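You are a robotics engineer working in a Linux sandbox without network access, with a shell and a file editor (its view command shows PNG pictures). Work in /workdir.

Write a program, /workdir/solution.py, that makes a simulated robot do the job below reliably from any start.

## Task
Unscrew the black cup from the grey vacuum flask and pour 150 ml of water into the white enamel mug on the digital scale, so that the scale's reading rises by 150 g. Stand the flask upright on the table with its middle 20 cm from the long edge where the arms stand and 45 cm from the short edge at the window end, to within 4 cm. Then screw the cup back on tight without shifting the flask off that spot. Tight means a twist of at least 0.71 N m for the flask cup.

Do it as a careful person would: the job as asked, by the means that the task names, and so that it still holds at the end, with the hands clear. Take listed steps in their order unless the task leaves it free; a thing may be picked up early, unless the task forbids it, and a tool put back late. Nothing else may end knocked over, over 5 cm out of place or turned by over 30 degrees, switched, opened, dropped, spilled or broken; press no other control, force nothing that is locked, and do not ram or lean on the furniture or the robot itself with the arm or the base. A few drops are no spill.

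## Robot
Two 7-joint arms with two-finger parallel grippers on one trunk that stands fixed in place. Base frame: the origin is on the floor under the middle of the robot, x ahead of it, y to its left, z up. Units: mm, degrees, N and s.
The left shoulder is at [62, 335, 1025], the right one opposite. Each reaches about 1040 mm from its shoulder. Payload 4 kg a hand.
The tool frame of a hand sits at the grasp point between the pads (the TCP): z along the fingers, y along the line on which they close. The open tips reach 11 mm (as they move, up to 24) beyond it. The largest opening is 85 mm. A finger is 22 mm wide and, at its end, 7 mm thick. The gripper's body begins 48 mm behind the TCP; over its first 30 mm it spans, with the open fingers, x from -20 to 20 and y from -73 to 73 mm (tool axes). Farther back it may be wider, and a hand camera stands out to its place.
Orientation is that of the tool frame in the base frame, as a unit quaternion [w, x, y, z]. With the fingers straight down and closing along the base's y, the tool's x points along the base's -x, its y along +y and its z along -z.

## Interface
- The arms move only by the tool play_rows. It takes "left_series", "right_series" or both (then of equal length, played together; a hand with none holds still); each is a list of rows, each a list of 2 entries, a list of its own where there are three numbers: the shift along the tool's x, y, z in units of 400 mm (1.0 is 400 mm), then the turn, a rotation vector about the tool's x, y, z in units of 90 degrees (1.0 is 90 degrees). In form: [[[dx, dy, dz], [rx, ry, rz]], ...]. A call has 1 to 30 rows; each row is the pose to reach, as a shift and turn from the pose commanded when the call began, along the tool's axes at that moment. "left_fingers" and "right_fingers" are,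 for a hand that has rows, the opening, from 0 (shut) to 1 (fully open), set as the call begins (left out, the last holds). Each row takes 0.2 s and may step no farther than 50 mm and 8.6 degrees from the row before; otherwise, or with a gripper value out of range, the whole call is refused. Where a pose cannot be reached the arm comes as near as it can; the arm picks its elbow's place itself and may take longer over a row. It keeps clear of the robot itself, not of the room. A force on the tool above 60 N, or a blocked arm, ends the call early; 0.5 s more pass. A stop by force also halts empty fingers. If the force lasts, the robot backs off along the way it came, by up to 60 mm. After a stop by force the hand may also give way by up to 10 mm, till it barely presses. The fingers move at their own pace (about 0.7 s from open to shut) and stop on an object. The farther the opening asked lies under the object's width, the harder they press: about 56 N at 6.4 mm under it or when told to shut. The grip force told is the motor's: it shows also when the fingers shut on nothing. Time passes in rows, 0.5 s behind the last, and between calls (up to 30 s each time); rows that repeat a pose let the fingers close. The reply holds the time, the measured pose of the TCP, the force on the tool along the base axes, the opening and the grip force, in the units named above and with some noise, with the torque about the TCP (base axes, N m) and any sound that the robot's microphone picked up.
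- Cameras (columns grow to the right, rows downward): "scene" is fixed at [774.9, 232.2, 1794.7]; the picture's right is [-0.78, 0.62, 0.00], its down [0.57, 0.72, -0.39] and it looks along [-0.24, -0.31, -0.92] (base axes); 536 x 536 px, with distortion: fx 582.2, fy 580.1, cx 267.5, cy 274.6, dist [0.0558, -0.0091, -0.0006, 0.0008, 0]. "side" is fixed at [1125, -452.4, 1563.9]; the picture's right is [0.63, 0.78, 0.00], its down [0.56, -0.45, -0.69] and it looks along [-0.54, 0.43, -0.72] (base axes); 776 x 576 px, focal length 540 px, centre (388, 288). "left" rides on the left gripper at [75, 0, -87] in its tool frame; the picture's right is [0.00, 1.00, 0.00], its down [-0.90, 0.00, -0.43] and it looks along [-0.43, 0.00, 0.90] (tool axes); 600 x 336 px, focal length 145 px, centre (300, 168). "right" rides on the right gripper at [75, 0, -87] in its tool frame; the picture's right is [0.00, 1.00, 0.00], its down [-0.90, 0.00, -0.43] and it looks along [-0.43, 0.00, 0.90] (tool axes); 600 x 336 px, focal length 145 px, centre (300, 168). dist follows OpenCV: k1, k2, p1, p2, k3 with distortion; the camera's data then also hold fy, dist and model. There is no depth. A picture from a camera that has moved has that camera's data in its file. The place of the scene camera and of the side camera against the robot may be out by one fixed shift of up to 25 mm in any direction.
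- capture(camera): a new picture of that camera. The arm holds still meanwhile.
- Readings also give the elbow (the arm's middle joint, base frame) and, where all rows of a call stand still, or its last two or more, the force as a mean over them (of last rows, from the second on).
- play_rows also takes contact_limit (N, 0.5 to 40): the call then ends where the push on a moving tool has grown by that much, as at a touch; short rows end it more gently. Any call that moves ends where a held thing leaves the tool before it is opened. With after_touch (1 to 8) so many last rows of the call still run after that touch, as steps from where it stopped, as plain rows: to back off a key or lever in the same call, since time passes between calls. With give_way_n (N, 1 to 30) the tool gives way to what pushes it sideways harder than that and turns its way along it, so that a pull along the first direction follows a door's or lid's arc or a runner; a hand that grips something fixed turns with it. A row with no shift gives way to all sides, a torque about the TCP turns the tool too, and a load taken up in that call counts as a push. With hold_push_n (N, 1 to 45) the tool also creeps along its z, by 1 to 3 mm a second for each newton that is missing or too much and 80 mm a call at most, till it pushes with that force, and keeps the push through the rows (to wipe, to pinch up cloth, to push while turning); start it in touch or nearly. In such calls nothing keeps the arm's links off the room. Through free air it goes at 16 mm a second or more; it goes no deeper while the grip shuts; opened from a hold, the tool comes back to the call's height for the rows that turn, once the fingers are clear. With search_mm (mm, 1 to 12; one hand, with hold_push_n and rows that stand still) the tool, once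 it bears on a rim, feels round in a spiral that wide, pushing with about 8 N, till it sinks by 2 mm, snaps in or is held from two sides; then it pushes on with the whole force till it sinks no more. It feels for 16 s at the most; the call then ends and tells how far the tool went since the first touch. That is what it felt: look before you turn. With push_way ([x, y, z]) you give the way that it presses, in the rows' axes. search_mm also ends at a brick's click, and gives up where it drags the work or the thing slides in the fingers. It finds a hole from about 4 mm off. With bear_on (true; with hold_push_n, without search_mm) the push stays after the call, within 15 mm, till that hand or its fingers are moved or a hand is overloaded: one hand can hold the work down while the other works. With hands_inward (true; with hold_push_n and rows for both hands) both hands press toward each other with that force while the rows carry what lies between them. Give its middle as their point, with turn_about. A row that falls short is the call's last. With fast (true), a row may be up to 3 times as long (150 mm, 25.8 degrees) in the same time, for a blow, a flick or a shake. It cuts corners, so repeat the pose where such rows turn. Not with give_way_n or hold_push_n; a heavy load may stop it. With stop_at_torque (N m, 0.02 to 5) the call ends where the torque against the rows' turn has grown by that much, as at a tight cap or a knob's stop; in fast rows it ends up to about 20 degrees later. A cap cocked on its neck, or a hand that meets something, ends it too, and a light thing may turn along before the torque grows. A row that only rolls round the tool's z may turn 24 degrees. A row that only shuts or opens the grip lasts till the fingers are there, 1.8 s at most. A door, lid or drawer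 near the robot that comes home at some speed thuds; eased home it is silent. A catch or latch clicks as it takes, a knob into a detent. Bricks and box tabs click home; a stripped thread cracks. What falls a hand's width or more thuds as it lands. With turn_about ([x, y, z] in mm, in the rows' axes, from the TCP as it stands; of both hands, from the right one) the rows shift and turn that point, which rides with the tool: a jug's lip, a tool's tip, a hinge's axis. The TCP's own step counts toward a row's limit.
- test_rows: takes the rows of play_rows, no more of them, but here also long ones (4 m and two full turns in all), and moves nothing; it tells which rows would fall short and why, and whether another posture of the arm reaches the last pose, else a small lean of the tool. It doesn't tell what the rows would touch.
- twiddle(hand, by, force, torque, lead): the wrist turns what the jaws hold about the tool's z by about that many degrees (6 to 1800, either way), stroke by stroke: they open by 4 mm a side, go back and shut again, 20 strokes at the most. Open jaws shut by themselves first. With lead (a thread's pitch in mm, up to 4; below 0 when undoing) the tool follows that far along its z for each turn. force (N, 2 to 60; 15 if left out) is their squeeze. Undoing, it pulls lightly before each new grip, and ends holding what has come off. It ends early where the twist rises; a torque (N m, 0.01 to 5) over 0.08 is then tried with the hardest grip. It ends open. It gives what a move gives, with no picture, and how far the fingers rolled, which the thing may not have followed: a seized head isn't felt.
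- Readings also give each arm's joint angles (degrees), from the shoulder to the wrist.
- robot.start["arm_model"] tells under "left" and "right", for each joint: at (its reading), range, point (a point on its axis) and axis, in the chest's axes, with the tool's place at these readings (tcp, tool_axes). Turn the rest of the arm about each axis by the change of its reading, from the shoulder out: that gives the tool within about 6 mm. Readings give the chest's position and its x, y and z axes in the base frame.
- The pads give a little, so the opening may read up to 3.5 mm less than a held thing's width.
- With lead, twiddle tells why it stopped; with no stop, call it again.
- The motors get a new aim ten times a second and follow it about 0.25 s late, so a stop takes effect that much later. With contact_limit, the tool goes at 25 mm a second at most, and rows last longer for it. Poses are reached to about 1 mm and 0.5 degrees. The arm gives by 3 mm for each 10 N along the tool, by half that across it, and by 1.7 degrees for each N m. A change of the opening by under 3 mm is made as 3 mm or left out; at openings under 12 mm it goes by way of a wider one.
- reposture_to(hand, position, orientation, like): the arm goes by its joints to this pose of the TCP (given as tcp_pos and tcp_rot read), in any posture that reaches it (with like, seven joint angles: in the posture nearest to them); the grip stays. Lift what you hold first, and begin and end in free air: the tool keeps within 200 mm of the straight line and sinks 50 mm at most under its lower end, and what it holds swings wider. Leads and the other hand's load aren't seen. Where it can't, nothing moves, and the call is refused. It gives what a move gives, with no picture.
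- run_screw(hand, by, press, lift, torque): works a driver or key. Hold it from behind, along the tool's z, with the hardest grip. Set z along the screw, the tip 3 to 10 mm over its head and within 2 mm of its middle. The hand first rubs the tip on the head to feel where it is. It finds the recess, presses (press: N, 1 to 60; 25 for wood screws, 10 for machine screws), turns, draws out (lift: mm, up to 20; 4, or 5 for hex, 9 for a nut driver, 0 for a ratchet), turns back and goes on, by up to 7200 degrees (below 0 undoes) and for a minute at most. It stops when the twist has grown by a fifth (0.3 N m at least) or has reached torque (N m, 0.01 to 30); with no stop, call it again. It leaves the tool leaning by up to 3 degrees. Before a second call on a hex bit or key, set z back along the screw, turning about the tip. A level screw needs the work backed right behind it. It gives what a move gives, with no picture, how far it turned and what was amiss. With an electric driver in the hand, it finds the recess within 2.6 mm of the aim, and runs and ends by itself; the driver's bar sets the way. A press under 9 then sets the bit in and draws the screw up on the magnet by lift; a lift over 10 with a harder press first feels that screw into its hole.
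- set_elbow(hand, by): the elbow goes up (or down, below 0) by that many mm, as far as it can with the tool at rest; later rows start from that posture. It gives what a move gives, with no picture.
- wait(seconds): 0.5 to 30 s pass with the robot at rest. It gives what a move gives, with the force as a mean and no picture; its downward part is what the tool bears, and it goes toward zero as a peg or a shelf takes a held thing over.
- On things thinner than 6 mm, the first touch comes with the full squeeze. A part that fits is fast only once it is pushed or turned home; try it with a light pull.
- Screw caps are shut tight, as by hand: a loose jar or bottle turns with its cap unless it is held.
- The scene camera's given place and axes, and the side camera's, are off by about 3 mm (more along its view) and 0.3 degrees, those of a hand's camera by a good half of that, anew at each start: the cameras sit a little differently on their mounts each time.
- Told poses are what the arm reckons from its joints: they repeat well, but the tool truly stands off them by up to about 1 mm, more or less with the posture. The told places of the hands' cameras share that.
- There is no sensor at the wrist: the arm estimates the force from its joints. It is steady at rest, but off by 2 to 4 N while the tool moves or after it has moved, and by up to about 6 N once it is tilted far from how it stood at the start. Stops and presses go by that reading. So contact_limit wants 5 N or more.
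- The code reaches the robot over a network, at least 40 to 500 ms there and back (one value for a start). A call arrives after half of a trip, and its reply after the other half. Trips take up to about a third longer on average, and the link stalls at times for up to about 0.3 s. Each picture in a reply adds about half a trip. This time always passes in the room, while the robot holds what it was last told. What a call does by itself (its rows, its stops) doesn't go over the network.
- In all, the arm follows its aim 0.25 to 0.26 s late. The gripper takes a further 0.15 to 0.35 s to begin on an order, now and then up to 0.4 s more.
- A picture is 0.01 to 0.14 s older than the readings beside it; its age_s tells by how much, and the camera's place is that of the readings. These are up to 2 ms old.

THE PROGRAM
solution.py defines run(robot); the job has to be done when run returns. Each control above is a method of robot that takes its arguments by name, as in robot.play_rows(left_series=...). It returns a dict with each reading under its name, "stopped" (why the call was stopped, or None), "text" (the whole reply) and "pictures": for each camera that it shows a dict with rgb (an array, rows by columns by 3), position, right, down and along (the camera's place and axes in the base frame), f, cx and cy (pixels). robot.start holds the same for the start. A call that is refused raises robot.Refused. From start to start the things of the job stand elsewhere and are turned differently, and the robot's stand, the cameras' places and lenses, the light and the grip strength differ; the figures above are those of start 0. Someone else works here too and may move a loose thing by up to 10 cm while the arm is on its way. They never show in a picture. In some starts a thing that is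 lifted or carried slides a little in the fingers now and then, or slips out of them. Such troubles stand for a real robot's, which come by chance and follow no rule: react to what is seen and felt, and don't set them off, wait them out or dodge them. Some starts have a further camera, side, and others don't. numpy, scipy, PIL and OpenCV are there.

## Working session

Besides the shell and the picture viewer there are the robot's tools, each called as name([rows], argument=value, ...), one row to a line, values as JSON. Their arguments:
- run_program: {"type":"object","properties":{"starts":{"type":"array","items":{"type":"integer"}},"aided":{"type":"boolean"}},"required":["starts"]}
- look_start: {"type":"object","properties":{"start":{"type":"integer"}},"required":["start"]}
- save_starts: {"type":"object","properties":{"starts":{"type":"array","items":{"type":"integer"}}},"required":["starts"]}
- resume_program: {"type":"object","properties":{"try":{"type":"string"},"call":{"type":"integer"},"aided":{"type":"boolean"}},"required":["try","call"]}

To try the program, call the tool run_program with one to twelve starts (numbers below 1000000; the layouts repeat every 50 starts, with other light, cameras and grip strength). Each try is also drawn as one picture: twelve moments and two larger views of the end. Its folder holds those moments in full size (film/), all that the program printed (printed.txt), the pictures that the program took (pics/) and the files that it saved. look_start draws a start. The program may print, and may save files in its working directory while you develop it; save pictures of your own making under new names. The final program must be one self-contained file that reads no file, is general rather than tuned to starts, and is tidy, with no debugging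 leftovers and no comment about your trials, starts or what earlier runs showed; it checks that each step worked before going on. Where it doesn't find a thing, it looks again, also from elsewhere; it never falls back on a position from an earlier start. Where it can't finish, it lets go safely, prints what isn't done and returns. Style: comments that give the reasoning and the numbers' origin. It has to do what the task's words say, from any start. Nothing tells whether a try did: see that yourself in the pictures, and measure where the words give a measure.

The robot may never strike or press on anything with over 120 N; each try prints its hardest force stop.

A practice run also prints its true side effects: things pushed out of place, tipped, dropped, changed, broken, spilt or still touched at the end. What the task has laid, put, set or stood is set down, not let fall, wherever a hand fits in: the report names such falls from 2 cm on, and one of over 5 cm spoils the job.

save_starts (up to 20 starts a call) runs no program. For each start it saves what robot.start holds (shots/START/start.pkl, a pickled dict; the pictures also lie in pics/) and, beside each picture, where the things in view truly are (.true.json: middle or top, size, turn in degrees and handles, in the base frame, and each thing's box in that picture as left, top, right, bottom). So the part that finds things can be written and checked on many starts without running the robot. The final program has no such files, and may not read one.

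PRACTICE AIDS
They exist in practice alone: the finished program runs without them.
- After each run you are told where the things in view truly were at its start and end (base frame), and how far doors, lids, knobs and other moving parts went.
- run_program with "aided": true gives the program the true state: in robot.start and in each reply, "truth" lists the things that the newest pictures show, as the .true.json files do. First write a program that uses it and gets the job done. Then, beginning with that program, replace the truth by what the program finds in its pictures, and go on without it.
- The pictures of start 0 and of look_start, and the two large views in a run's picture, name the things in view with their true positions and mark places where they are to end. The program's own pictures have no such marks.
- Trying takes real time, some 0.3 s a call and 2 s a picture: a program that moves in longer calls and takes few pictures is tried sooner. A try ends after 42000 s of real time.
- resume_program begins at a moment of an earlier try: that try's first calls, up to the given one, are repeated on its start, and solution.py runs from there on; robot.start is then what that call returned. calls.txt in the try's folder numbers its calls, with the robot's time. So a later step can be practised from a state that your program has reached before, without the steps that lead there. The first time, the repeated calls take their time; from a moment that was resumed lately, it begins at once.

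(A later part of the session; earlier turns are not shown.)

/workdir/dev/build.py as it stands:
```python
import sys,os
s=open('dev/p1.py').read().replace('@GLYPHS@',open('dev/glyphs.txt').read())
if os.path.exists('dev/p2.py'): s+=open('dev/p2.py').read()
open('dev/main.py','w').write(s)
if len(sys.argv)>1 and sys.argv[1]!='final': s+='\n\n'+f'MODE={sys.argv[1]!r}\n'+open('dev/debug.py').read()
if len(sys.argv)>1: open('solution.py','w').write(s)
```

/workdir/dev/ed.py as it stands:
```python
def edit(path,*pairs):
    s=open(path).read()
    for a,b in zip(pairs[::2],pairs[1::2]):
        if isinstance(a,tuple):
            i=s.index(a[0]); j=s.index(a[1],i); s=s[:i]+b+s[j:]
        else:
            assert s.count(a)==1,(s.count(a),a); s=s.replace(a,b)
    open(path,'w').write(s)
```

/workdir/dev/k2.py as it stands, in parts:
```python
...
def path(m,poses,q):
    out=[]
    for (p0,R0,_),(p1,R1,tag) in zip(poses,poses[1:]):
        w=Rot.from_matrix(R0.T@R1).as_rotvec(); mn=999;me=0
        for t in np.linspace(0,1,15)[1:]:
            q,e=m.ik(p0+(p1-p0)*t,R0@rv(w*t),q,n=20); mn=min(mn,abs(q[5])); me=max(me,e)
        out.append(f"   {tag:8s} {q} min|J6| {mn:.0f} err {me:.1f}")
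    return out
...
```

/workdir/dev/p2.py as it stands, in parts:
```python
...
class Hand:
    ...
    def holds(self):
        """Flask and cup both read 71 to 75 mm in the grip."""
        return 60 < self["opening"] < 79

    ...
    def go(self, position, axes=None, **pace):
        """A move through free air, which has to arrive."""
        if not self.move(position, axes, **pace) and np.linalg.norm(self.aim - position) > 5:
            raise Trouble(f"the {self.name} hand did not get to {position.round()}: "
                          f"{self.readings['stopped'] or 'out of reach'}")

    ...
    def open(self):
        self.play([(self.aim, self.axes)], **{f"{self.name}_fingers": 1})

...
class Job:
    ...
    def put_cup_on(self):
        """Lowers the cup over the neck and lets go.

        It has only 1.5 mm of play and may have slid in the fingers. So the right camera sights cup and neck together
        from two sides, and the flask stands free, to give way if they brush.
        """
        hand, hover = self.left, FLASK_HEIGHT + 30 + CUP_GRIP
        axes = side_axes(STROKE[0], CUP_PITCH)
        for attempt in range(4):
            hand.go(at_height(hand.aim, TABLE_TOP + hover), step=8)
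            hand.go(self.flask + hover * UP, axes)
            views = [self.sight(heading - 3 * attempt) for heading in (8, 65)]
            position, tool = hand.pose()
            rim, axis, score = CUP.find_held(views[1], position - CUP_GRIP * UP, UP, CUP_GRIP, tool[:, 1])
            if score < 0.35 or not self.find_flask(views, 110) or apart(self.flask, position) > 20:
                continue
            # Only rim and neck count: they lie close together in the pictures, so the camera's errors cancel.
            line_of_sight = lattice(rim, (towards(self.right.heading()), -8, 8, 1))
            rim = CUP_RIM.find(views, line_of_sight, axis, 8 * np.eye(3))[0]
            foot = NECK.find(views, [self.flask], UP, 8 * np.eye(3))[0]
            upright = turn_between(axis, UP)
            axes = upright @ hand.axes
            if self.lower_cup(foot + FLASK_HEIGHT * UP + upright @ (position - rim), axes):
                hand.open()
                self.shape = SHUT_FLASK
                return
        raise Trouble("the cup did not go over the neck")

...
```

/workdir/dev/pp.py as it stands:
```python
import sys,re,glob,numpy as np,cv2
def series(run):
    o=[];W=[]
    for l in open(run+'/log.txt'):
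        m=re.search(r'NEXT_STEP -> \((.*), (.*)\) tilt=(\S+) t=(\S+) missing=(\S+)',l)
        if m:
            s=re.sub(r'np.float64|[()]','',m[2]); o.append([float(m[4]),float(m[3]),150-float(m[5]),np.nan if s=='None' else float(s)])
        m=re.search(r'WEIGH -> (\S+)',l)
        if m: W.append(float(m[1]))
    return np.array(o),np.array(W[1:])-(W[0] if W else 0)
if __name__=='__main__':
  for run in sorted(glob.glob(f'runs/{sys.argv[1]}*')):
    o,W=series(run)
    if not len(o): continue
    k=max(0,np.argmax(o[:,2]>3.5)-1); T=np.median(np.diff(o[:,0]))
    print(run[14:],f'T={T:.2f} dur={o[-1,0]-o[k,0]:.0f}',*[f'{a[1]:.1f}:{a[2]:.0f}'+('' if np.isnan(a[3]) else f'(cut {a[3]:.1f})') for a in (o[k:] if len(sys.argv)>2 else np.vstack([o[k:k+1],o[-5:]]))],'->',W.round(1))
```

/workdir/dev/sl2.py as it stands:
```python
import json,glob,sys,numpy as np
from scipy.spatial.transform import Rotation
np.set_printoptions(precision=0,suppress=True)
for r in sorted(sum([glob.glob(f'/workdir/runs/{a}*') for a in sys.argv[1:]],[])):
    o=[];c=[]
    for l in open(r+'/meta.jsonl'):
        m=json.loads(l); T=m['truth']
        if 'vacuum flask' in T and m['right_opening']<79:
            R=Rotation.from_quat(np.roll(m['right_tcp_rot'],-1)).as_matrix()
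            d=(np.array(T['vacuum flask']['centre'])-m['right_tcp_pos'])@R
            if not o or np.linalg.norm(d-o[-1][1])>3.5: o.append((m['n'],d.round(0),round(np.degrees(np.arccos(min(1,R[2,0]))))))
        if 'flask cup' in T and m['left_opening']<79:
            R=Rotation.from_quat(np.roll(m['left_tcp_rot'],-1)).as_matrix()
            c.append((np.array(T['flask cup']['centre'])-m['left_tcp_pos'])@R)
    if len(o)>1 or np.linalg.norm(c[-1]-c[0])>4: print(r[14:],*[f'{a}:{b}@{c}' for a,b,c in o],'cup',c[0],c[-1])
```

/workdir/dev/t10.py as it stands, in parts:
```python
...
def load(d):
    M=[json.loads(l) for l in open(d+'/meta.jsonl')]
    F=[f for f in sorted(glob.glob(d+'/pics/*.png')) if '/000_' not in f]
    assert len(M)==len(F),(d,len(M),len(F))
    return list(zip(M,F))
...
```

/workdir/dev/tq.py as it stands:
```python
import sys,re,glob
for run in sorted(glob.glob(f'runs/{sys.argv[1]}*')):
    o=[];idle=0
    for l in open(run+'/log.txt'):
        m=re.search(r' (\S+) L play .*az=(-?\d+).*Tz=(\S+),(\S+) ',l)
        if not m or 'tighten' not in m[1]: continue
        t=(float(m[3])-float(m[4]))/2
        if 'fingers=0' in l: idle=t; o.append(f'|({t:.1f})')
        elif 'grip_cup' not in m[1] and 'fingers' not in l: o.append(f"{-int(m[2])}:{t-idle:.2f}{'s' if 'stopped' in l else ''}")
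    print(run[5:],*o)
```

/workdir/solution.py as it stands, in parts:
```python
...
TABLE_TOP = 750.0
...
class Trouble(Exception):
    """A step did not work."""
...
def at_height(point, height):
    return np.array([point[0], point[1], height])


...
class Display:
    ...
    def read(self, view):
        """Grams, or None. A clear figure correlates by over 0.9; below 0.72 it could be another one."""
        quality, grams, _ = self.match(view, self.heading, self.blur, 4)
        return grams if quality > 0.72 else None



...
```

```bash
cd /workdir && grep -H "LOCK_ON\|watch_scale mug\| pour mug" runs/022_start2437/log.txt | cut -c28-140; for d in runs/022_*; do echo -n "$(basename $d | cut -c10-) $(grep READ $d/log.txt | grep -o 'q=[0-9.]*' | sort | head -1) none=$(grep -c 'READ -> None' $d/log.txt) low=$(grep -c lower_cup $d/log.txt) | "; done; echo; python3 dev/pp.py 022 2>&1 | cut -c1-130; python3 dev/tq.py 022 | sed -E 's/^(\S+).*(\|[^|]*)$/\1 \2/' | cut -c1-170; python3 dev/sl2.py 022 | cut -c1-150
```

```text
    LOCK_ON -> 0.8550512 (array([763.2,  72.9, 768. ]), 0, 1.0, 140)
    FIND9 survey/watch_scale mug  [862.2  73.6 768. ] tilt=0.0 s=0.50 
    LOCK_ON -> 0.8455131 (array([762.7,  73.6, 768. ]), 0, 1.0, 140)
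    FIND80 pour/watch_scale mug  [863.1  76.6 768. ] tilt=0.0 s=0.50 
    FIND80 pour/watch_scale mug  [1050.1   74.   768. ] tilt=0.0 s=0.08 
    LOCK_ON -> 0.9260943 (array([762.2,  73.9, 768. ]), 0, 1.0, 140)
    FIND82 pour/watch_scale mug  [860.8  74.2 768. ] tilt=0.0 s=0.56 
    FIND106 pour mug  [861.2  74.3 768. ] tilt=0.0 s=0.58 
2033 q=0.86 none=0 low=3 | 2134 q=0.91 none=0 low=6 | 2235 q=0.86 none=0 low=5 | 2336 q=0.92 none=0 low=3 | 2437 q=0.90 none=0 low=4 | 2538 q=0.88 none=0 low=6 | 2639 q=0.83 none=0 low=4 | 2706 q=0.83 none=0 low=3 | 2822 q=0.88 none=0 low=3 | 2904 q=0.89 none=0 low=3 | 3011  none=0 low=0 | 3124 q=0.89 none=0 low=3 | 
2033 T=1.40 dur=18 81.9:1 87.0:128 86.6:135 86.7:138 86.9:142 87.0:146(cut 0.6) -> [150.3]
2134 T=1.00 dur=19 80.9:0 86.6:133 86.6:138 86.6:142 86.6:145 86.7:148(cut 0.0) -> [152.7]
2235 T=1.25 dur=16 81.1:0 86.3:114 86.5:119 86.8:129 86.7:139 86.5:146(cut 0.8) -> [154.]
2336 T=1.20 dur=18 79.5:0 84.3:127 84.5:132 84.5:138 84.5:143 84.6:148(cut 0.0) -> [150.7]
2437 T=1.30 dur=15 80.4:2 85.1:101 85.0:110 85.5:117 85.7:136 85.4:144(cut 0.7) -> [152.3]
2538 T=1.10 dur=17 81.1:0 87.0:126 86.7:132 86.7:137 86.8:141 86.9:144(cut 1.1) -> [147.]
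2639 T=1.40 dur=15 81.6:0 86.5:103 86.5:110 87.1:116 87.3:126 87.1:140(cut 1.0) -> [153.]
2706 T=1.00 dur=18 82.7:3 87.9:135 88.1:137 88.2:139 88.3:142 88.4:146(cut 0.7) -> [150.]
2822 T=1.10 dur=17 82.1:1 87.5:118 87.6:129 87.5:135 87.4:141 87.5:146(cut 0.9) -> [151.]
2904 T=1.00 dur=17 80.2:3 84.7:130 84.8:133 84.9:140 84.9:144 84.9:147(cut 0.3) -> [150.]
3124 T=1.30 dur=18 80.2:0 85.5:121 85.7:126 85.9:134 85.8:140 85.8:146(cut 0.7) -> [153.]
022_start2033 |(-0.1) 5:-0.06s 7:0.17 9:1.29 11:1.42
022_start2134 |(0.2) 8:-1.18s 9:0.12 11:0.72 13:0.79 15:0.80 17:0.61 18:1.02 20:1.14 22:1.12 24:1.16 26:1.21 28:1.47
022_start2235 |(0.6) 6:-1.44s 7:0.43 8:0.45 10:0.53 12:0.82 14:0.68 16:0.85 17:0.86 18:1.76
022_start2336 |(0.3) 6:-0.42s 7:0.04 9:0.91 11:0.78 13:0.90 15:1.15 17:1.11 19:1.00 20:1.58
022_start2437 |(-0.3) 7:-0.17s 8:0.42 10:0.54 12:0.80 14:0.62 16:0.87 18:0.78 20:1.06 21:1.17 23:1.30 25:1.41
022_start2538 |(-0.5) 8:-0.52s 9:0.52 10:0.98 12:1.22 14:1.10 16:1.40 17:1.36
022_start2639 |(-0.4) 4:-0.12s 6:0.48 8:0.81 10:0.92 12:0.80 13:1.20 15:1.25 17:1.33
022_start2706 |(-0.2) 6:-0.80s 8:0.08 11:0.39 13:0.87 15:0.97 17:1.08 19:1.06 20:1.19 22:1.47
022_start2822 |(0.3) 38:0.01s 40:0.76 42:0.88 43:0.94 45:0.76 47:1.25 49:1.31
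022_start2904 |(0.2) 8:-0.88s 9:-0.05 11:0.50 13:1.11 15:1.11 16:1.04 19:1.25 20:1.25 22:1.05 24:1.56
022_start3011
022_start3124 |(0.3) 8:-0.62s 10:0.58 11:0.74 13:0.82 15:0.89 17:1.10 19:1.20 21:1.34
022_start2033 22:[12.  0.  1.]@0 83:[ 6.  0. -0.]@0 187:[ 1.  0. -1.]@45 203:[11.  0.  1.]@0 cup [ 1. -1.  1.] [ 1. -0.  1.]
022_start2235 22:[11. -0.  0.]@0 102:[ 7.  0. -3.]@0 cup [ 2.  0. -0.] [-17.   0.  -4.]
022_start2336 22:[12. -0. -0.]@0 78:[12. -0. -4.]@0 cup [ 3. -0.  0.] [3. 0. 1.]
022_start2538 22:[12.  0. -1.]@0 191:[ 6. -0. -1.]@2 cup [3. 0. 0.] [ 3. -1. -2.]
022_start2706 22:[11.  0.  1.]@0 80:[12.  0. -5.]@0 cup [-7. -0.  2.] [-4.  0. -9.]
022_start2822 22:[12. -2.  3.]@0 102:[11.  2.  2.]@0 120:[10. -1.  2.]@61 193:[6. 1. 1.]@0 cup [ 2. -1. -1.] [ 3. -0. -1.]Traceback (most recent call last):
  File "/workdir/dev/sl2.py", line 15, in <module>
    if len(o)>1 or np.linalg.norm(c[-1]-c[0])>4: print(r[14:],*[f'{a}:{b}@{c}' for a,b,c in o],'cup',c[0],c[-1])
                                  ~^^^^
IndexError: list index out of range
```

```bash
cd /workdir && python3 - <<'EOF'
import sys; sys.path.insert(0,'dev')
from ed import edit
s=open('dev/p2.py').read()
if 'slipped out of the fingers' not in s:
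    edit('dev/p2.py',
'''        for attempt in range(4):
            hand.go(at_height(hand.aim, TABLE_TOP + hover), step=8)
''',
'''        for attempt in range(4):
            if not hand.holds():
                raise Trouble("the cup has slipped out of the fingers")
            hand.go(at_height(hand.aim, TABLE_TOP + hover), step=8)
''')
EOF
grep -h "put_cup_on L play" runs/022_*/log.txt runs/018_*/log.txt | grep -v fingers= | grep -o ' o=[0-9.]*' | sort | sed -n '1p;$p' | xargs; python3 dev/build.py final && python3 -m py_compile solution.py && awk 'length>121{print FNR": "length}' solution.py; wc solution.py; grep -n -i "truth\|debug\|trial\|open(\|start [0-9]\|MODE" solution.py; cp solution.py dev/final_v1.py
```

```text
o=71.5 o=73.3
 1083  7159 57929 solution.py
141:    return cv2.remap(image, pixels.astype(np.float32), None, cv2.INTER_CUBIC, borderMode=cv2.BORDER_REPLICATE)
486:    def open(self):
684:                hand.open()
738:        self.right.open()
797:            self.left.open()
833:            self.left.open()
871:                hand.open()
916:            hand.open()
1049:            self.left.open()
1062:            self.left.open()
```

run_program(starts=[3011,4100,4201,4302,4403,4508,4609,4711,4814,4917,5023,5130])

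```text
start 3011: the program ran to its end; ended at 449 s after 399 calls; force stops 0; side effects: none; picture: runs/023_start3011/film.png
truly, at the start (base frame, mm): vacuum flask middle [801.0, -163.0, 876.0], turned 55.0 degrees; enamel mug middle [918.0, 105.0, 808.0], turned -90.0 degrees; work table front top [860.0, 0.0, 750.0], turned -90.0 degrees
truly, at the end (base frame, mm): vacuum flask middle [905.0, -52.0, 876.0], turned -8.0 degrees; enamel mug middle [918.0, 105.0, 808.0], turned -90.0 degrees; work table front top [860.0, 0.0, 750.0], turned -90.0 degrees; flask cup middle [905.0, -52.0, 982.0], turned 38.0 degrees; marker pen middle [775.0, -320.0, 759.0], turned -70.0 degrees; digital scale tare button middle [814.0, 65.0, 769.0], slid to -0.0 (shut 0.0, open 2.0); rag middle [939.0, -330.0, 751.0], its own corners [[886.0, -257.0, 751.0], [895.0, -406.0, 751.0], [899.0, -409.0, 753.0], [886.0, -260.0, 753.0]], 53% lying open; pick-up magnet middle [810.0, -430.0, 785.0], turned -90.0 degrees; digital scale middle [900.0, 120.0, 759.0], turned -90.0 degrees; counting tub middle [1100.0, -200.0, 775.0], turned -87.0 degrees; reject tub middle [1100.0, -385.0, 775.0], turned -94.0 degrees
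truly, parts that move: digital scale tare button slides from 0 (shut) to 2 (open) mm: -0 at the start, -0 to -0 on the way, -0 at the end
The scale's reading rose by 151 g.
All done.

start 4100: the program ran to its end; ended at 414 s after 295 calls; force stops 0; side effects: none; picture: runs/023_start4100/film.png
truly, at the start (base frame, mm): vacuum flask middle [651.0, -82.0, 876.0], turned 178.0 degrees; enamel mug middle [818.0, 55.0, 808.0], turned -90.0 degrees; work table front top [760.0, -50.0, 750.0], turned -90.0 degrees; flask cup middle [651.0, -82.0, 982.0], turned 178.0 degrees
truly, at the end (base frame, mm): vacuum flask middle [805.0, -106.0, 876.0], turned 119.0 degrees; enamel mug middle [818.0, 55.0, 808.0], turned -90.0 degrees; work table front top [760.0, -50.0, 750.0], turned -90.0 degrees; flask cup middle [805.0, -106.0, 982.0], turned 156.0 degrees; marker pen middle [675.0, -370.0, 759.0], turned -70.0 degrees; digital scale tare button middle [714.0, 15.0, 769.0], slid to -0.0 (shut 0.0, open 2.0); rag middle [839.0, -380.0, 751.0], its own corners [[786.0, -307.0, 751.0], [795.0, -456.0, 751.0], [799.0, -458.0, 753.0], [786.0, -310.0, 753.0]], 53% lying open; pick-up magnet middle [710.0, -480.0, 785.0], turned -90.0 degrees; digital scale middle [800.0, 70.0, 759.0], turned -90.0 degrees; counting tub middle [1000.0, -250.0, 775.0], turned -87.0 degrees; reject tub middle [1000.0, -435.0, 775.0], turned -94.0 degrees
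truly, parts that move: digital scale tare button slides from 0 (shut) to 2 (open) mm: -0 at the start, -0 to -0 on the way, -0 at the end
The scale's reading rose by 151 g.
All done.

start 4201: the program ran to its end; ended at 421 s after 262 calls; force stops 0; side effects: none; picture: runs/023_start4201/film.png
truly, at the start (base frame, mm): vacuum flask middle [732.0, -201.0, 876.0], turned -115.0 degrees; enamel mug middle [918.0, 5.0, 808.0], turned -90.0 degrees; work table front top [860.0, -100.0, 750.0], turned -90.0 degrees; flask cup middle [732.0, -201.0, 982.0], turned -115.0 degrees
truly, at the end (base frame, mm): vacuum flask middle [899.0, -147.0, 876.0], turned -164.0 degrees; enamel mug middle [918.0, 5.0, 808.0], turned -90.0 degrees; work table front top [860.0, -100.0, 750.0], turned -90.0 degrees; flask cup middle [899.0, -147.0, 982.0], turned -109.0 degrees; marker pen middle [775.0, -420.0, 759.0], turned -70.0 degrees; digital scale tare button middle [814.0, -35.0, 769.0], slid to -0.0 (shut 0.0, open 2.0); rag middle [939.0, -430.0, 751.0], its own corners [[886.0, -357.0, 751.0], [895.0, -506.0, 751.0], [899.0, -508.0, 753.0], [886.0, -360.0, 753.0]], 53% lying open; pick-up magnet middle [810.0, -530.0, 785.0], turned -90.0 degrees; digital scale middle [900.0, 20.0, 759.0], turned -90.0 degrees; counting tub middle [1100.0, -300.0, 775.0], turned -87.0 degrees; reject tub middle [1100.0, -485.0, 775.0], turned -94.0 degrees
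truly, parts that move: digital scale tare button slides from 0 (shut) to 2 (open) mm: -0 at the start, -0 to -0 on the way, -0 at the end
The scale's reading rose by 155 g.
All done.

start 4302: the program ran to its end; ended at 444 s after 249 calls; force stops 0; side effects: none; picture: runs/023_start4302/film.png
truly, at the start (base frame, mm): vacuum flask middle [814.0, -278.0, 876.0], turned 41.0 degrees; enamel mug middle [868.0, 5.0, 808.0], turned -90.0 degrees; work table front top [810.0, -100.0, 750.0], turned -90.0 degrees
truly, at the end (base frame, mm): vacuum flask middle [854.0, -153.0, 876.0], turned -9.0 degrees; enamel mug middle [868.0, 5.0, 808.0], turned -90.0 degrees; work table front top [810.0, -100.0, 750.0], turned -90.0 degrees; flask cup middle [854.0, -153.0, 982.0], turned 41.0 degrees; marker pen middle [725.0, -420.0, 759.0], turned -70.0 degrees; digital scale tare button middle [764.0, -35.0, 769.0], slid to -0.0 (shut 0.0, open 2.0); rag middle [889.0, -430.0, 751.0], its own corners [[836.0, -357.0, 751.0], [845.0, -506.0, 751.0], [849.0, -509.0, 753.0], [836.0, -360.0, 753.0]], 53% lying open; pick-up magnet middle [760.0, -530.0, 785.0], turned -90.0 degrees; digital scale middle [850.0, 20.0, 759.0], turned -90.0 degrees; counting tub middle [1050.0, -300.0, 775.0], turned -87.0 degrees; reject tub middle [1050.0, -485.0, 775.0], turned -94.0 degrees
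truly, parts that move: digital scale tare button slides from 0 (shut) to 2 (open) mm: -0 at the start, -0 to -0 on the way, -0 at the end
The scale's reading rose by 153 g.
All done.

start 4403: the program ran to its end; ended at 357 s after 284 calls; force stops 0; side effects: none; picture: runs/023_start4403/film.png
truly, at the start (base frame, mm): vacuum flask middle [713.0, -160.0, 876.0], turned 133.0 degrees; enamel mug middle [868.0, 55.0, 808.0], turned -90.0 degrees; work table front top [810.0, -50.0, 750.0], turned -90.0 degrees; flask cup middle [713.0, -160.0, 982.0], turned 133.0 degrees
truly, at the end (base frame, mm): vacuum flask middle [848.0, -103.0, 876.0], turned 67.0 degrees; enamel mug middle [868.0, 55.0, 808.0], turned -90.0 degrees; work table front top [810.0, -50.0, 750.0], turned -90.0 degrees; flask cup middle [848.0, -103.0, 982.0], turned 111.0 degrees; marker pen middle [725.0, -370.0, 759.0], turned -70.0 degrees; digital scale tare button middle [764.0, 15.0, 769.0], slid to -0.0 (shut 0.0, open 2.0); rag middle [889.0, -380.0, 751.0], its own corners [[836.0, -307.0, 751.0], [845.0, -456.0, 751.0], [849.0, -458.0, 753.0], [836.0, -310.0, 753.0]], 53% lying open; pick-up magnet middle [760.0, -480.0, 785.0], turned -90.0 degrees; digital scale middle [850.0, 70.0, 759.0], turned -90.0 degrees; counting tub middle [1050.0, -250.0, 775.0], turned -87.0 degrees; reject tub middle [1050.0, -435.0, 775.0], turned -94.0 degrees
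truly, parts that move: digital scale tare button slides from 0 (shut) to 2 (open) mm: -0 at the start, -0 to -0 on the way, -0 at the end
The scale's reading rose by 150 g.
All done.

start 4508: the program ran to its end; ended at 377 s after 268 calls; force stops 0; side effects: none; picture: runs/023_start4508/film.png
truly, at the start (base frame, mm): vacuum flask middle [869.0, -177.0, 876.0], turned -128.0 degrees; enamel mug middle [818.0, 55.0, 808.0], turned -90.0 degrees; work table front top [760.0, -50.0, 750.0], turned -90.0 degrees
truly, at the end (base frame, mm): vacuum flask middle [802.0, -103.0, 876.0], turned -164.0 degrees; enamel mug middle [818.0, 55.0, 808.0], turned -90.0 degrees; work table front top [760.0, -50.0, 750.0], turned -90.0 degrees; flask cup middle [802.0, -103.0, 982.0], turned -124.0 degrees; marker pen middle [675.0, -370.0, 759.0], turned -70.0 degrees; digital scale tare button middle [714.0, 15.0, 769.0], slid to -0.0 (shut 0.0, open 2.0); rag middle [839.0, -380.0, 751.0], its own corners [[786.0, -307.0, 751.0], [795.0, -456.0, 751.0], [799.0, -459.0, 753.0], [786.0, -310.0, 753.0]], 53% lying open; pick-up magnet middle [710.0, -480.0, 785.0], turned -90.0 degrees; digital scale middle [800.0, 70.0, 759.0], turned -90.0 degrees; counting tub middle [1000.0, -250.0, 775.0], turned -87.0 degrees; reject tub middle [1000.0, -435.0, 775.0], turned -94.0 degrees
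truly, parts that move: digital scale tare button slides from 0 (shut) to 2 (open) mm: -0 at the start, -0 to -0 on the way, -0 at the end
The scale's reading rose by 151 g.
All done.

start 4609: the program ran to its end; ended at 371 s after 280 calls; force stops 0; side effects: none; picture: runs/023_start4609/film.png
truly, at the start (base frame, mm): vacuum flask middle [889.0, -236.0, 876.0], turned 91.0 degrees; enamel mug middle [868.0, 5.0, 808.0], turned -90.0 degrees; work table front top [810.0, -100.0, 750.0], turned -90.0 degrees
truly, at the end (base frame, mm): vacuum flask middle [849.0, -150.0, 876.0], turned 44.0 degrees; enamel mug middle [868.0, 5.0, 808.0], turned -90.0 degrees; work table front top [810.0, -100.0, 750.0], turned -90.0 degrees; flask cup middle [849.0, -150.0, 982.0], turned 102.0 degrees; marker pen middle [725.0, -420.0, 759.0], turned -70.0 degrees; digital scale tare button middle [764.0, -35.0, 769.0], slid to -0.0 (shut 0.0, open 2.0); rag middle [889.0, -430.0, 751.0], its own corners [[836.0, -357.0, 751.0], [845.0, -506.0, 751.0], [849.0, -509.0, 753.0], [836.0, -360.0, 753.0]], 53% lying open; pick-up magnet middle [760.0, -530.0, 785.0], turned -90.0 degrees; digital scale middle [850.0, 20.0, 759.0], turned -90.0 degrees; counting tub middle [1050.0, -300.0, 775.0], turned -87.0 degrees; reject tub middle [1050.0, -485.0, 775.0], turned -94.0 degrees
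truly, parts that move: digital scale tare button slides from 0 (shut) to 2 (open) mm: -0 at the start, -0 to -0 on the way, -0 at the end
The scale's reading rose by 150 g.
All done.

start 4711: the program ran to its end; ended at 423 s after 363 calls; force stops 0; side effects: none; picture: runs/023_start4711/film.png
truly, at the start (base frame, mm): vacuum flask middle [801.0, -163.0, 876.0], turned 55.0 degrees; enamel mug middle [918.0, 105.0, 808.0], turned -90.0 degrees; work table front top [860.0, 0.0, 750.0], turned -90.0 degrees
truly, at the end (base frame, mm): vacuum flask middle [901.0, -56.0, 876.0], turned -7.0 degrees; enamel mug middle [918.0, 105.0, 808.0], turned -90.0 degrees; work table front top [860.0, 0.0, 750.0], turned -90.0 degrees; flask cup middle [901.0, -56.0, 982.0], turned 46.0 degrees; marker pen middle [775.0, -320.0, 759.0], turned -70.0 degrees; digital scale tare button middle [814.0, 65.0, 769.0], slid to -0.0 (shut 0.0, open 2.0); rag middle [939.0, -330.0, 751.0], its own corners [[886.0, -257.0, 751.0], [895.0, -406.0, 751.0], [899.0, -409.0, 753.0], [886.0, -260.0, 753.0]], 53% lying open; pick-up magnet middle [810.0, -430.0, 785.0], turned -90.0 degrees; digital scale middle [900.0, 120.0, 759.0], turned -90.0 degrees; counting tub middle [1100.0, -200.0, 775.0], turned -87.0 degrees; reject tub middle [1100.0, -385.0, 775.0], turned -94.0 degrees
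truly, parts that move: digital scale tare button slides from 0 (shut) to 2 (open) mm: -0 at the start, -0 to -0 on the way, -0 at the end
The scale's reading rose by 150 g.
All done.

start 4814: the program ran to its end; ended at 350 s after 270 calls; force stops 0; side effects: none; picture: runs/023_start4814/film.png
truly, at the start (base frame, mm): vacuum flask middle [641.0, -88.0, 876.0], turned 60.0 degrees; enamel mug middle [818.0, 55.0, 808.0], turned -90.0 degrees; work table front top [760.0, -50.0, 750.0], turned -90.0 degrees; flask cup middle [641.0, -88.0, 982.0], turned 60.0 degrees
truly, at the end (base frame, mm): vacuum flask middle [799.0, -101.0, 876.0], turned 17.0 degrees; enamel mug middle [818.0, 55.0, 808.0], turned -90.0 degrees; work table front top [760.0, -50.0, 750.0], turned -90.0 degrees; flask cup middle [799.0, -101.0, 982.0], turned 57.0 degrees; marker pen middle [675.0, -370.0, 759.0], turned -70.0 degrees; digital scale tare button middle [714.0, 15.0, 769.0], slid to -0.0 (shut 0.0, open 2.0); rag middle [839.0, -380.0, 751.0], its own corners [[786.0, -307.0, 751.0], [795.0, -456.0, 751.0], [799.0, -458.0, 753.0], [786.0, -310.0, 753.0]], 53% lying open; digital scale middle [800.0, 70.0, 759.0], turned -90.0 degrees; pick-up magnet middle [710.0, -480.0, 785.0], turned -90.0 degrees; counting tub middle [1000.0, -250.0, 775.0], turned -87.0 degrees; reject tub middle [1000.0, -435.0, 775.0], turned -94.0 degrees; heaped strip middle [932.0, 224.0, 755.0], turned 1.0 degrees; heaped strip middle [928.0, 235.0, 756.0], turned -38.0 degrees; heaped strip middle [935.0, 232.0, 751.0], turned -60.0 degrees; heaped strip middle [931.0, 242.0, 755.0], turned -48.0 degrees; heaped strip middle [940.0, 234.0, 753.0], turned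 -38.0 degrees
truly, parts that move: digital scale tare button slides from 0 (shut) to 2 (open) mm: -0 at the start, -0 to -0 on the way, -0 at the end
The scale's reading rose by 149 g.
All done.

start 4917: the program ran to its end; ended at 397 s after 289 calls; force stops 0; side effects: none; picture: runs/023_start4917/film.png
truly, at the start (base frame, mm): vacuum flask middle [790.0, -77.0, 876.0], turned -144.0 degrees; enamel mug middle [918.0, 105.0, 808.0], turned -90.0 degrees; work table front top [860.0, 0.0, 750.0], turned -90.0 degrees
truly, at the end (base frame, mm): vacuum flask middle [910.0, -55.0, 876.0], turned 171.0 degrees; enamel mug middle [918.0, 105.0, 808.0], turned -90.0 degrees; work table front top [860.0, 0.0, 750.0], turned -90.0 degrees; flask cup middle [910.0, -55.0, 982.0], turned -153.0 degrees; marker pen middle [775.0, -320.0, 759.0], turned -70.0 degrees; digital scale tare button middle [814.0, 65.0, 769.0], slid to -0.0 (shut 0.0, open 2.0); rag middle [939.0, -330.0, 751.0], its own corners [[886.0, -257.0, 751.0], [895.0, -406.0, 751.0], [899.0, -409.0, 753.0], [886.0, -260.0, 753.0]], 53% lying open; pick-up magnet middle [810.0, -430.0, 785.0], turned -90.0 degrees; digital scale middle [900.0, 120.0, 759.0], turned -90.0 degrees; counting tub middle [1100.0, -200.0, 775.0], turned -87.0 degrees; reject tub middle [1100.0, -385.0, 775.0], turned -94.0 degrees; spare strip middle [1235.0, -186.0, 755.0], turned -93.0 degrees
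truly, parts that move: digital scale tare button slides from 0 (shut) to 2 (open) mm: -0 at the start, -0 to -0 on the way, -0 at the end
The scale's reading rose by 152 g.
All done.

start 5023: the program ran to its end; ended at 436 s after 311 calls; force stops 0; side effects: none; picture: runs/023_start5023/film.png
truly, at the start (base frame, mm): vacuum flask middle [942.0, -77.0, 876.0], turned 99.0 degrees; enamel mug middle [868.0, 55.0, 808.0], turned -90.0 degrees; work table front top [810.0, -50.0, 750.0], turned -90.0 degrees
truly, at the end (base frame, mm): vacuum flask middle [855.0, -107.0, 876.0], turned 69.0 degrees; enamel mug middle [868.0, 55.0, 808.0], turned -90.0 degrees; work table front top [810.0, -50.0, 750.0], turned -90.0 degrees; flask cup middle [855.0, -107.0, 982.0], turned 109.0 degrees; marker pen middle [725.0, -370.0, 759.0], turned -70.0 degrees; digital scale tare button middle [764.0, 15.0, 769.0], slid to -0.0 (shut 0.0, open 2.0); rag middle [889.0, -380.0, 751.0], its own corners [[836.0, -307.0, 751.0], [845.0, -456.0, 751.0], [849.0, -459.0, 753.0], [836.0, -310.0, 753.0]], 53% lying open; digital scale middle [850.0, 70.0, 759.0], turned -90.0 degrees; pick-up magnet middle [760.0, -480.0, 785.0], turned -90.0 degrees; counting tub middle [1050.0, -250.0, 775.0], turned -87.0 degrees; reject tub middle [1050.0, -435.0, 775.0], turned -94.0 degrees; heaped strip middle [982.0, 223.0, 755.0], turned 1.0 degrees; heaped strip middle [978.0, 235.0, 756.0], turned -38.0 degrees; heaped strip middle [985.0, 232.0, 751.0], turned -60.0 degrees; heaped strip middle [981.0, 242.0, 755.0], turned -48.0 degrees; heaped strip middle [990.0, 234.0, 753.0], turned -38.0 degrees
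truly, parts that move: digital scale tare button slides from 0 (shut) to 2 (open) mm: -0 at the start, -0 to -0 on the way, -0 at the end
The scale's reading rose by 154 g.
All done.

start 5130: the program ran to its end; ended at 371 s after 289 calls; force stops 0; side effects: none; picture: runs/023_start5130/film.png
truly, at the start (base frame, mm): vacuum flask middle [918.0, -187.0, 876.0], turned -145.0 degrees; enamel mug middle [918.0, 55.0, 808.0], turned -90.0 degrees; work table front top [860.0, -50.0, 750.0], turned -90.0 degrees
truly, at the end (base frame, mm): vacuum flask middle [905.0, -106.0, 876.0], turned 171.0 degrees; enamel mug middle [918.0, 55.0, 808.0], turned -90.0 degrees; work table front top [860.0, -50.0, 750.0], turned -90.0 degrees; flask cup middle [905.0, -106.0, 982.0], turned -150.0 degrees; marker pen middle [775.0, -370.0, 759.0], turned -70.0 degrees; digital scale tare button middle [814.0, 15.0, 769.0], slid to -0.0 (shut 0.0, open 2.0); rag middle [939.0, -380.0, 751.0], its own corners [[886.0, -307.0, 751.0], [895.0, -456.0, 751.0], [899.0, -459.0, 753.0], [886.0, -310.0, 753.0]], 53% lying open; pick-up magnet middle [810.0, -480.0, 785.0], turned -90.0 degrees; digital scale middle [900.0, 70.0, 759.0], turned -90.0 degrees; counting tub middle [1100.0, -250.0, 775.0], turned -87.0 degrees; reject tub middle [1100.0, -435.0, 775.0], turned -94.0 degrees; heaped strip middle [1032.0, 223.0, 755.0], turned 1.0 degrees; heaped strip middle [1028.0, 235.0, 756.0], turned -38.0 degrees
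truly, parts that move: digital scale tare button slides from 0 (shut) to 2 (open) mm: -0 at the start, -0 to -0 on the way, -0 at the end
The scale's reading rose by 149 g.
All done.
```

```bash
cd /workdir; for s in 3011 4711 4917; do echo $s $(awk '{print $4}' runs/023_start$s/calls.txt | sort | uniq -c | xargs); awk '{printf "%s", substr($4,1,1)}' runs/023_start$s/calls.txt; echo; done; cat > dev/endtile.py <<'EOF'
import sys,glob,json; sys.path.insert(0,'dev')
from main import *
from PIL import Image,ImageDraw
D=sorted(glob.glob(f'runs/{sys.argv[1]}_*')); W=Image.new('RGB',(1200,130*((len(D)+2)//3)))
for i,d in enumerate(D):
    L=[f for f in sorted(glob.glob(d+'/pics/*_left.png')) if json.load(open(f[:-3]+'json'))['position'][2]<975]
    for k,f in enumerate((L[0],L[-1])):
        W.paste(Image.open(f).convert('RGB').crop((260,88,340,140)).resize((198,128),Image.BICUBIC),(i%3*400+k*198,i//3*130))
    ImageDraw.Draw(W).text((i%3*400+3,i//3*130+2),d.split('start')[1],fill='yellow')
W.save('dev/z.png')
EOF
python3 dev/endtile.py 023
```

```text
3011 75 capture 198 play_rows 121 reposture_to 5 set_elbow
rcrcppcpcppcpcpcpcpppcpcpppcpppppppppppppppppppppppppppppppppppppppppppcppppspccccpcpcrrrrrrrrrrrrrrrpcpccpprrrrrrrrrrrrrrrrrrrrprrrrrrrrrrrrrrrrrrrrprrrrrrrrrrrrrrrrrrrrcpcrrrrrrrrrrrrrrrrrrrrpcrrrrrrrrrrrrrrrrrrrrpcrpcpcpcrrpcrpcpcpcpcpcpcpcpcpcpcpcpcpcpcpcpcpcpcpcpcpcpcpcpcpcpcpcpcpcpcpcpcpcpcccpcpppspcpcppsppcppppcpcpppppcpcpcppppppppppppppppppppppsppppppppppppppppsppppppppppppppppppppppppppc
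4711 76 capture 185 play_rows 98 reposture_to 4 set_elbow
rcrcppcpcppcpcpcpcpppcpcpppcpppppppppppppppppppppppppppppppppppppppppppcpppppccccpcpcrrrrrrrrrrrrrrrpcpccpprrrrrrrrrrrrrrrrrrrrprrrrrrrrrrrrrrrrrrrrprrrrrrrrrrrrrrrrrrrrcpcrrrrrrrrrrrrrrrrrrrrpcrpcpcpcpcpcpcpcpcpcpcpcpcpcpcpcpcpcpcpcpcpcpcpcpcpcpcpcpcpcpcpcpcpcpcpcpcpcpcpcpcccpcpppspcpcppsppcppppcpcppppppppcpcpcppppppppppppppsppppppppspppppppppppppppppppppppppc
4917 75 capture 189 play_rows 19 reposture_to 6 set_elbow
rcrcppcpcppcpcpcpcpppcpcpppcpppppppppppppppppppppppppppppppppppppppppppcpppppccccpcpcrrrrrrrrrrrrrrrpcpccpprprpcpcpcpcpcpcpcpcpcpcpcpcpcpcpcpcpcpcpcpcpcpcpcpcpcpcpcpcpcpcpcpcpcpcpcpcpcpcpcpcpcpcccpcppsppcpcppsppcppppcpcppppppppcpcpcppppppppppsppppppppsppppsppppsppppppppppppppppppppppppppc
```

View /workdir/dev/z.png

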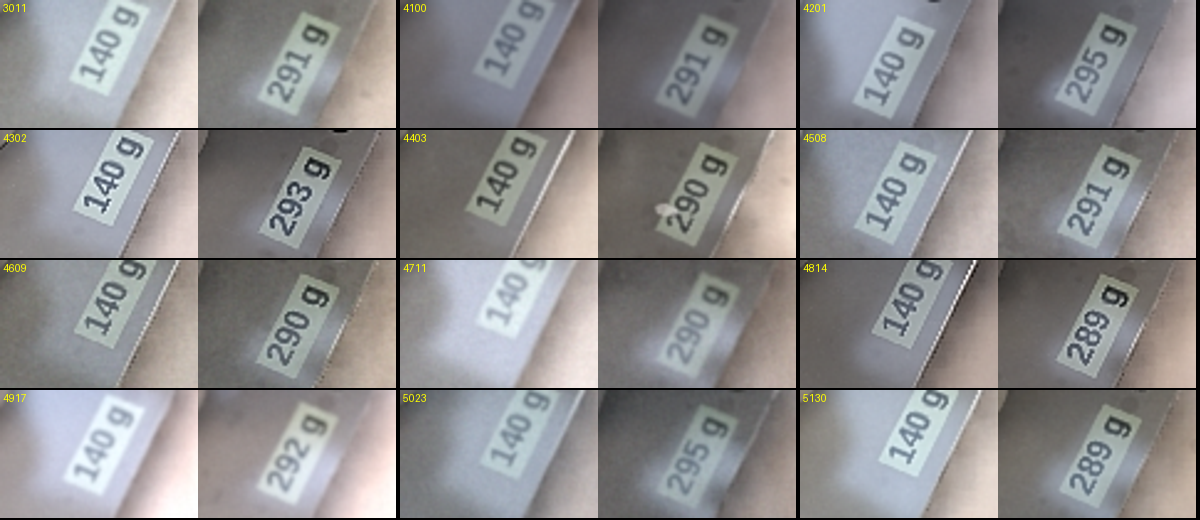

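```bash
cd /workdir && wc -l solution.py && cmp solution.py dev/final_v1.py && grep -n "def brace" -A45 solution.py && grep -n "0.3 + 0.4" -B25 -A20 solution.py
```

```text
1083 solution.py
749:    def brace(self):
750-        """Keeps the right elbow swung inward and down, so that the shoulder bears the flask out over the mug."""
751-        hand = self.right
752-        position, axes = hand.aim, hand.axes
753-        # set_elbow could go down on either side; small steps of posture go inward and keep the tool steady.
754-        for _ in range(20):
755-            low_enough = self.is_braced() and hand["elbow"][2] <= self.elbow_height + 25
756-            if low_enough or not hand.repose(position, axes, np.add(hand["joint angles"], (8, 0, 15, 0, 0, 0, 0))):
757-                break
758-        # Rolling the hand draws the elbow along, towards where the wrist would have to flip.
759-        if hand["elbow"][2] < self.elbow_height - 25:
760-            hand.elbow_to(self.elbow_height)
761-
762-    def right_flask(self):
763-        """Brings the tilted flask upright, with a look at its hold before its foot nears the table."""
764-        for tilt in (45, 30, 15, 0):
765-            if self.tilt > tilt:
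766-                self.tilt_to(tilt)
767-                self.brace()
768-                if tilt == 45:
769-                    self.check_hold()
770-
771-    # The cup, in the left hand.
772-
773-    def cup_grip(self, rise):
774-        """Where the left hand takes the cup when that stands so much above its seat."""
775-        return self.held_foot() + (CUP_SEAT + rise + CUP_GRIP) * UP
776-
777-    def keep_elbow_up(self, outward=90):
778-        """Raises the left elbow if it has wandered 25 degrees inward, or more than outward the other way.
779-
780-        Stroke by stroke it would sink until the wrist flips; but raising it flips a wrist that is nearly straight.
781-        """
782-        swing, bend = np.take(self.left["joint angles"], (2, 5))
783-        if bend < -20 and not -outward < swing < 25:
784-            self.left.elbow_to(1500)
785-
786-    def grip_cup(self, rise, heading):
787-        """Grips the cup at the start of a stroke: from afar along the fingers, else by swinging round it."""
788-        grip, axes = self.cup_grip(rise), side_axes(heading, CUP_PITCH)
789-        if apart(self.left.aim, grip) > 30:
790-            self.left.go(grip - 150 * axes[:, 2] + 50 * UP, axes)
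791-            self.left.go(grip - 60 * axes[:, 2])
792-        else:
793-            self.keep_elbow_up(outward=25)
794-        self.left.go(grip, axes, step=15, turn=8)
517-    bulge = BODY_RADIUS - NECK_RADIUS
518-    height = max(TABLE_TOP + CARRY_HEIGHT + FLASK_HEIGHT * cosine + bulge * sine,               # foot over the table
519-                 MUG_RIM + 8 + (FLASK_HEIGHT - SHOULDER_HEIGHT) * cosine + bulge * sine,        # shoulder over the rim
520-                 MUG_RIM + (85 * cosine + bulge) / max(sine, 0.7),                              # body over the handle
521-                 MUG_RIM + 10)
522-    lip = at_height(mug, height) + np.interp(tilt, (0, 45), (-150, 8)) * towards(POUR_HEADING + 90)
523-    return lip - FLASK_HEIGHT * frame[:, 0] + NECK_RADIUS * frame[:, 1], frame
524-
525-
526-def next_step(log):
527-    """How much farther to tilt, and in how many seconds to tilt back if that is before the next reading.
528-
529-    log lists (time, tilt, grams missing). The water that stands above the lip runs out with a time constant
530-    of 3.5 s, so the flow is that surplus over 3.5 s, and tilting changes the surplus at once.
531-    """
532-    period = np.median(np.diff([entry[0] for entry in log])) if len(log) > 1 else 1.5
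533-    # The display jitters by 2 g, so the flow is taken over about 4 s, and then brought up to the present.
534-    times, tilts, missing = np.array(log[-max(3, round(4.5 / period)):]).T
535-    grams_per_degree = np.interp(tilts[-1], (60, 70, 76, 80), (5, 11, 22, 26))      # grows with the water's surface
536-    surplus_gained = grams_per_degree * (tilts[-1] - tilts.mean()) + missing[-1] - missing.mean()
537-    flow = max(0.1, (-np.polyfit(times, missing, 1)[0] if len(log) > 1 else 0) + surplus_gained / 3.5)
538-    # Brisk at first, then so slow that a stall of the link makes about 1 g.
539-    wanted = np.clip((missing[-1] - flow * period) / 4, 3, 14)
540-    change = np.clip((wanted * period / 2 + 3.5 * (wanted - flow)) / grams_per_degree, -2, 4)
541-    # The water runs on for the scale's lag, the picture's and the order's trips, and the arm's own lag.
542:    seconds = missing[-1] / flow - (0.3 + 0.4 * period)
543-    begun = missing[-1] < max(log[0][2] - 1.5, 2)       # until the reading moves, the flow is only a guess
544-    return change, max(seconds, 0) if begun and seconds < period else None
545-
546-
547-# ----------------------------------------------------------------------------------------------- the job
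548-
549-class Job:
550-    """The steps of the task, and what is known about the things."""
551-
552-    # Where the hands look from first, then if need be: (position, heading, pitch), all in front of the table and
553-    # above the flask's height. POSTURES are joint angles with the elbow up and the wrist bent up, as side grips need.
554-    LOOKOUTS = [{"right": ((540, -400, 1090), 20, 10), "left": ((540, 200, 1090), -30, 10)},
555-                {"right": ((580, -480, 1130), 35, 10), "left": ((560, 60, 1130), -10, 10)},
556-                {"right": ((590, -330, 1100), 10, 20), "left": ((600, 300, 1090), -50, 15)}]
557-    POSTURES = {"right": (-20, 20, 0, 130, 0, -40, 0), "left": (20, 20, 0, 130, 0, -40, 0)}
558-    # The left hand's heading and pitch at the display; the later ones get round glare.
559-    WAYS_TO_READ = [(-65, 54), (-65, 58), (-45, 56), (-75, 58)]
560-
561-    def __init__(self, robot):
562-        self.readings, hands = dict(robot.start), []
```

```bash
cd /workdir && ls; ls runs 2>/dev/null | tail -30; ls -d */ | head -50
```

```text
__pycache__
dev
pics
runs
shots
solution.py
start0
020_start6
021_start33
021_start36
021_start54
021_start75
021_start86
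022_start2033
022_start2134
022_start2235
022_start2336
022_start2437
022_start2538
022_start2639
022_start2706
022_start2822
022_start2904
022_start3011
022_start3124
023_start3011
023_start4100
023_start4201
023_start4302
023_start4403
023_start4508
023_start4609
023_start4711
023_start4814
023_start4917
023_start5023
023_start5130
__pycache__/
dev/
pics/
runs/
shots/
start0/
```

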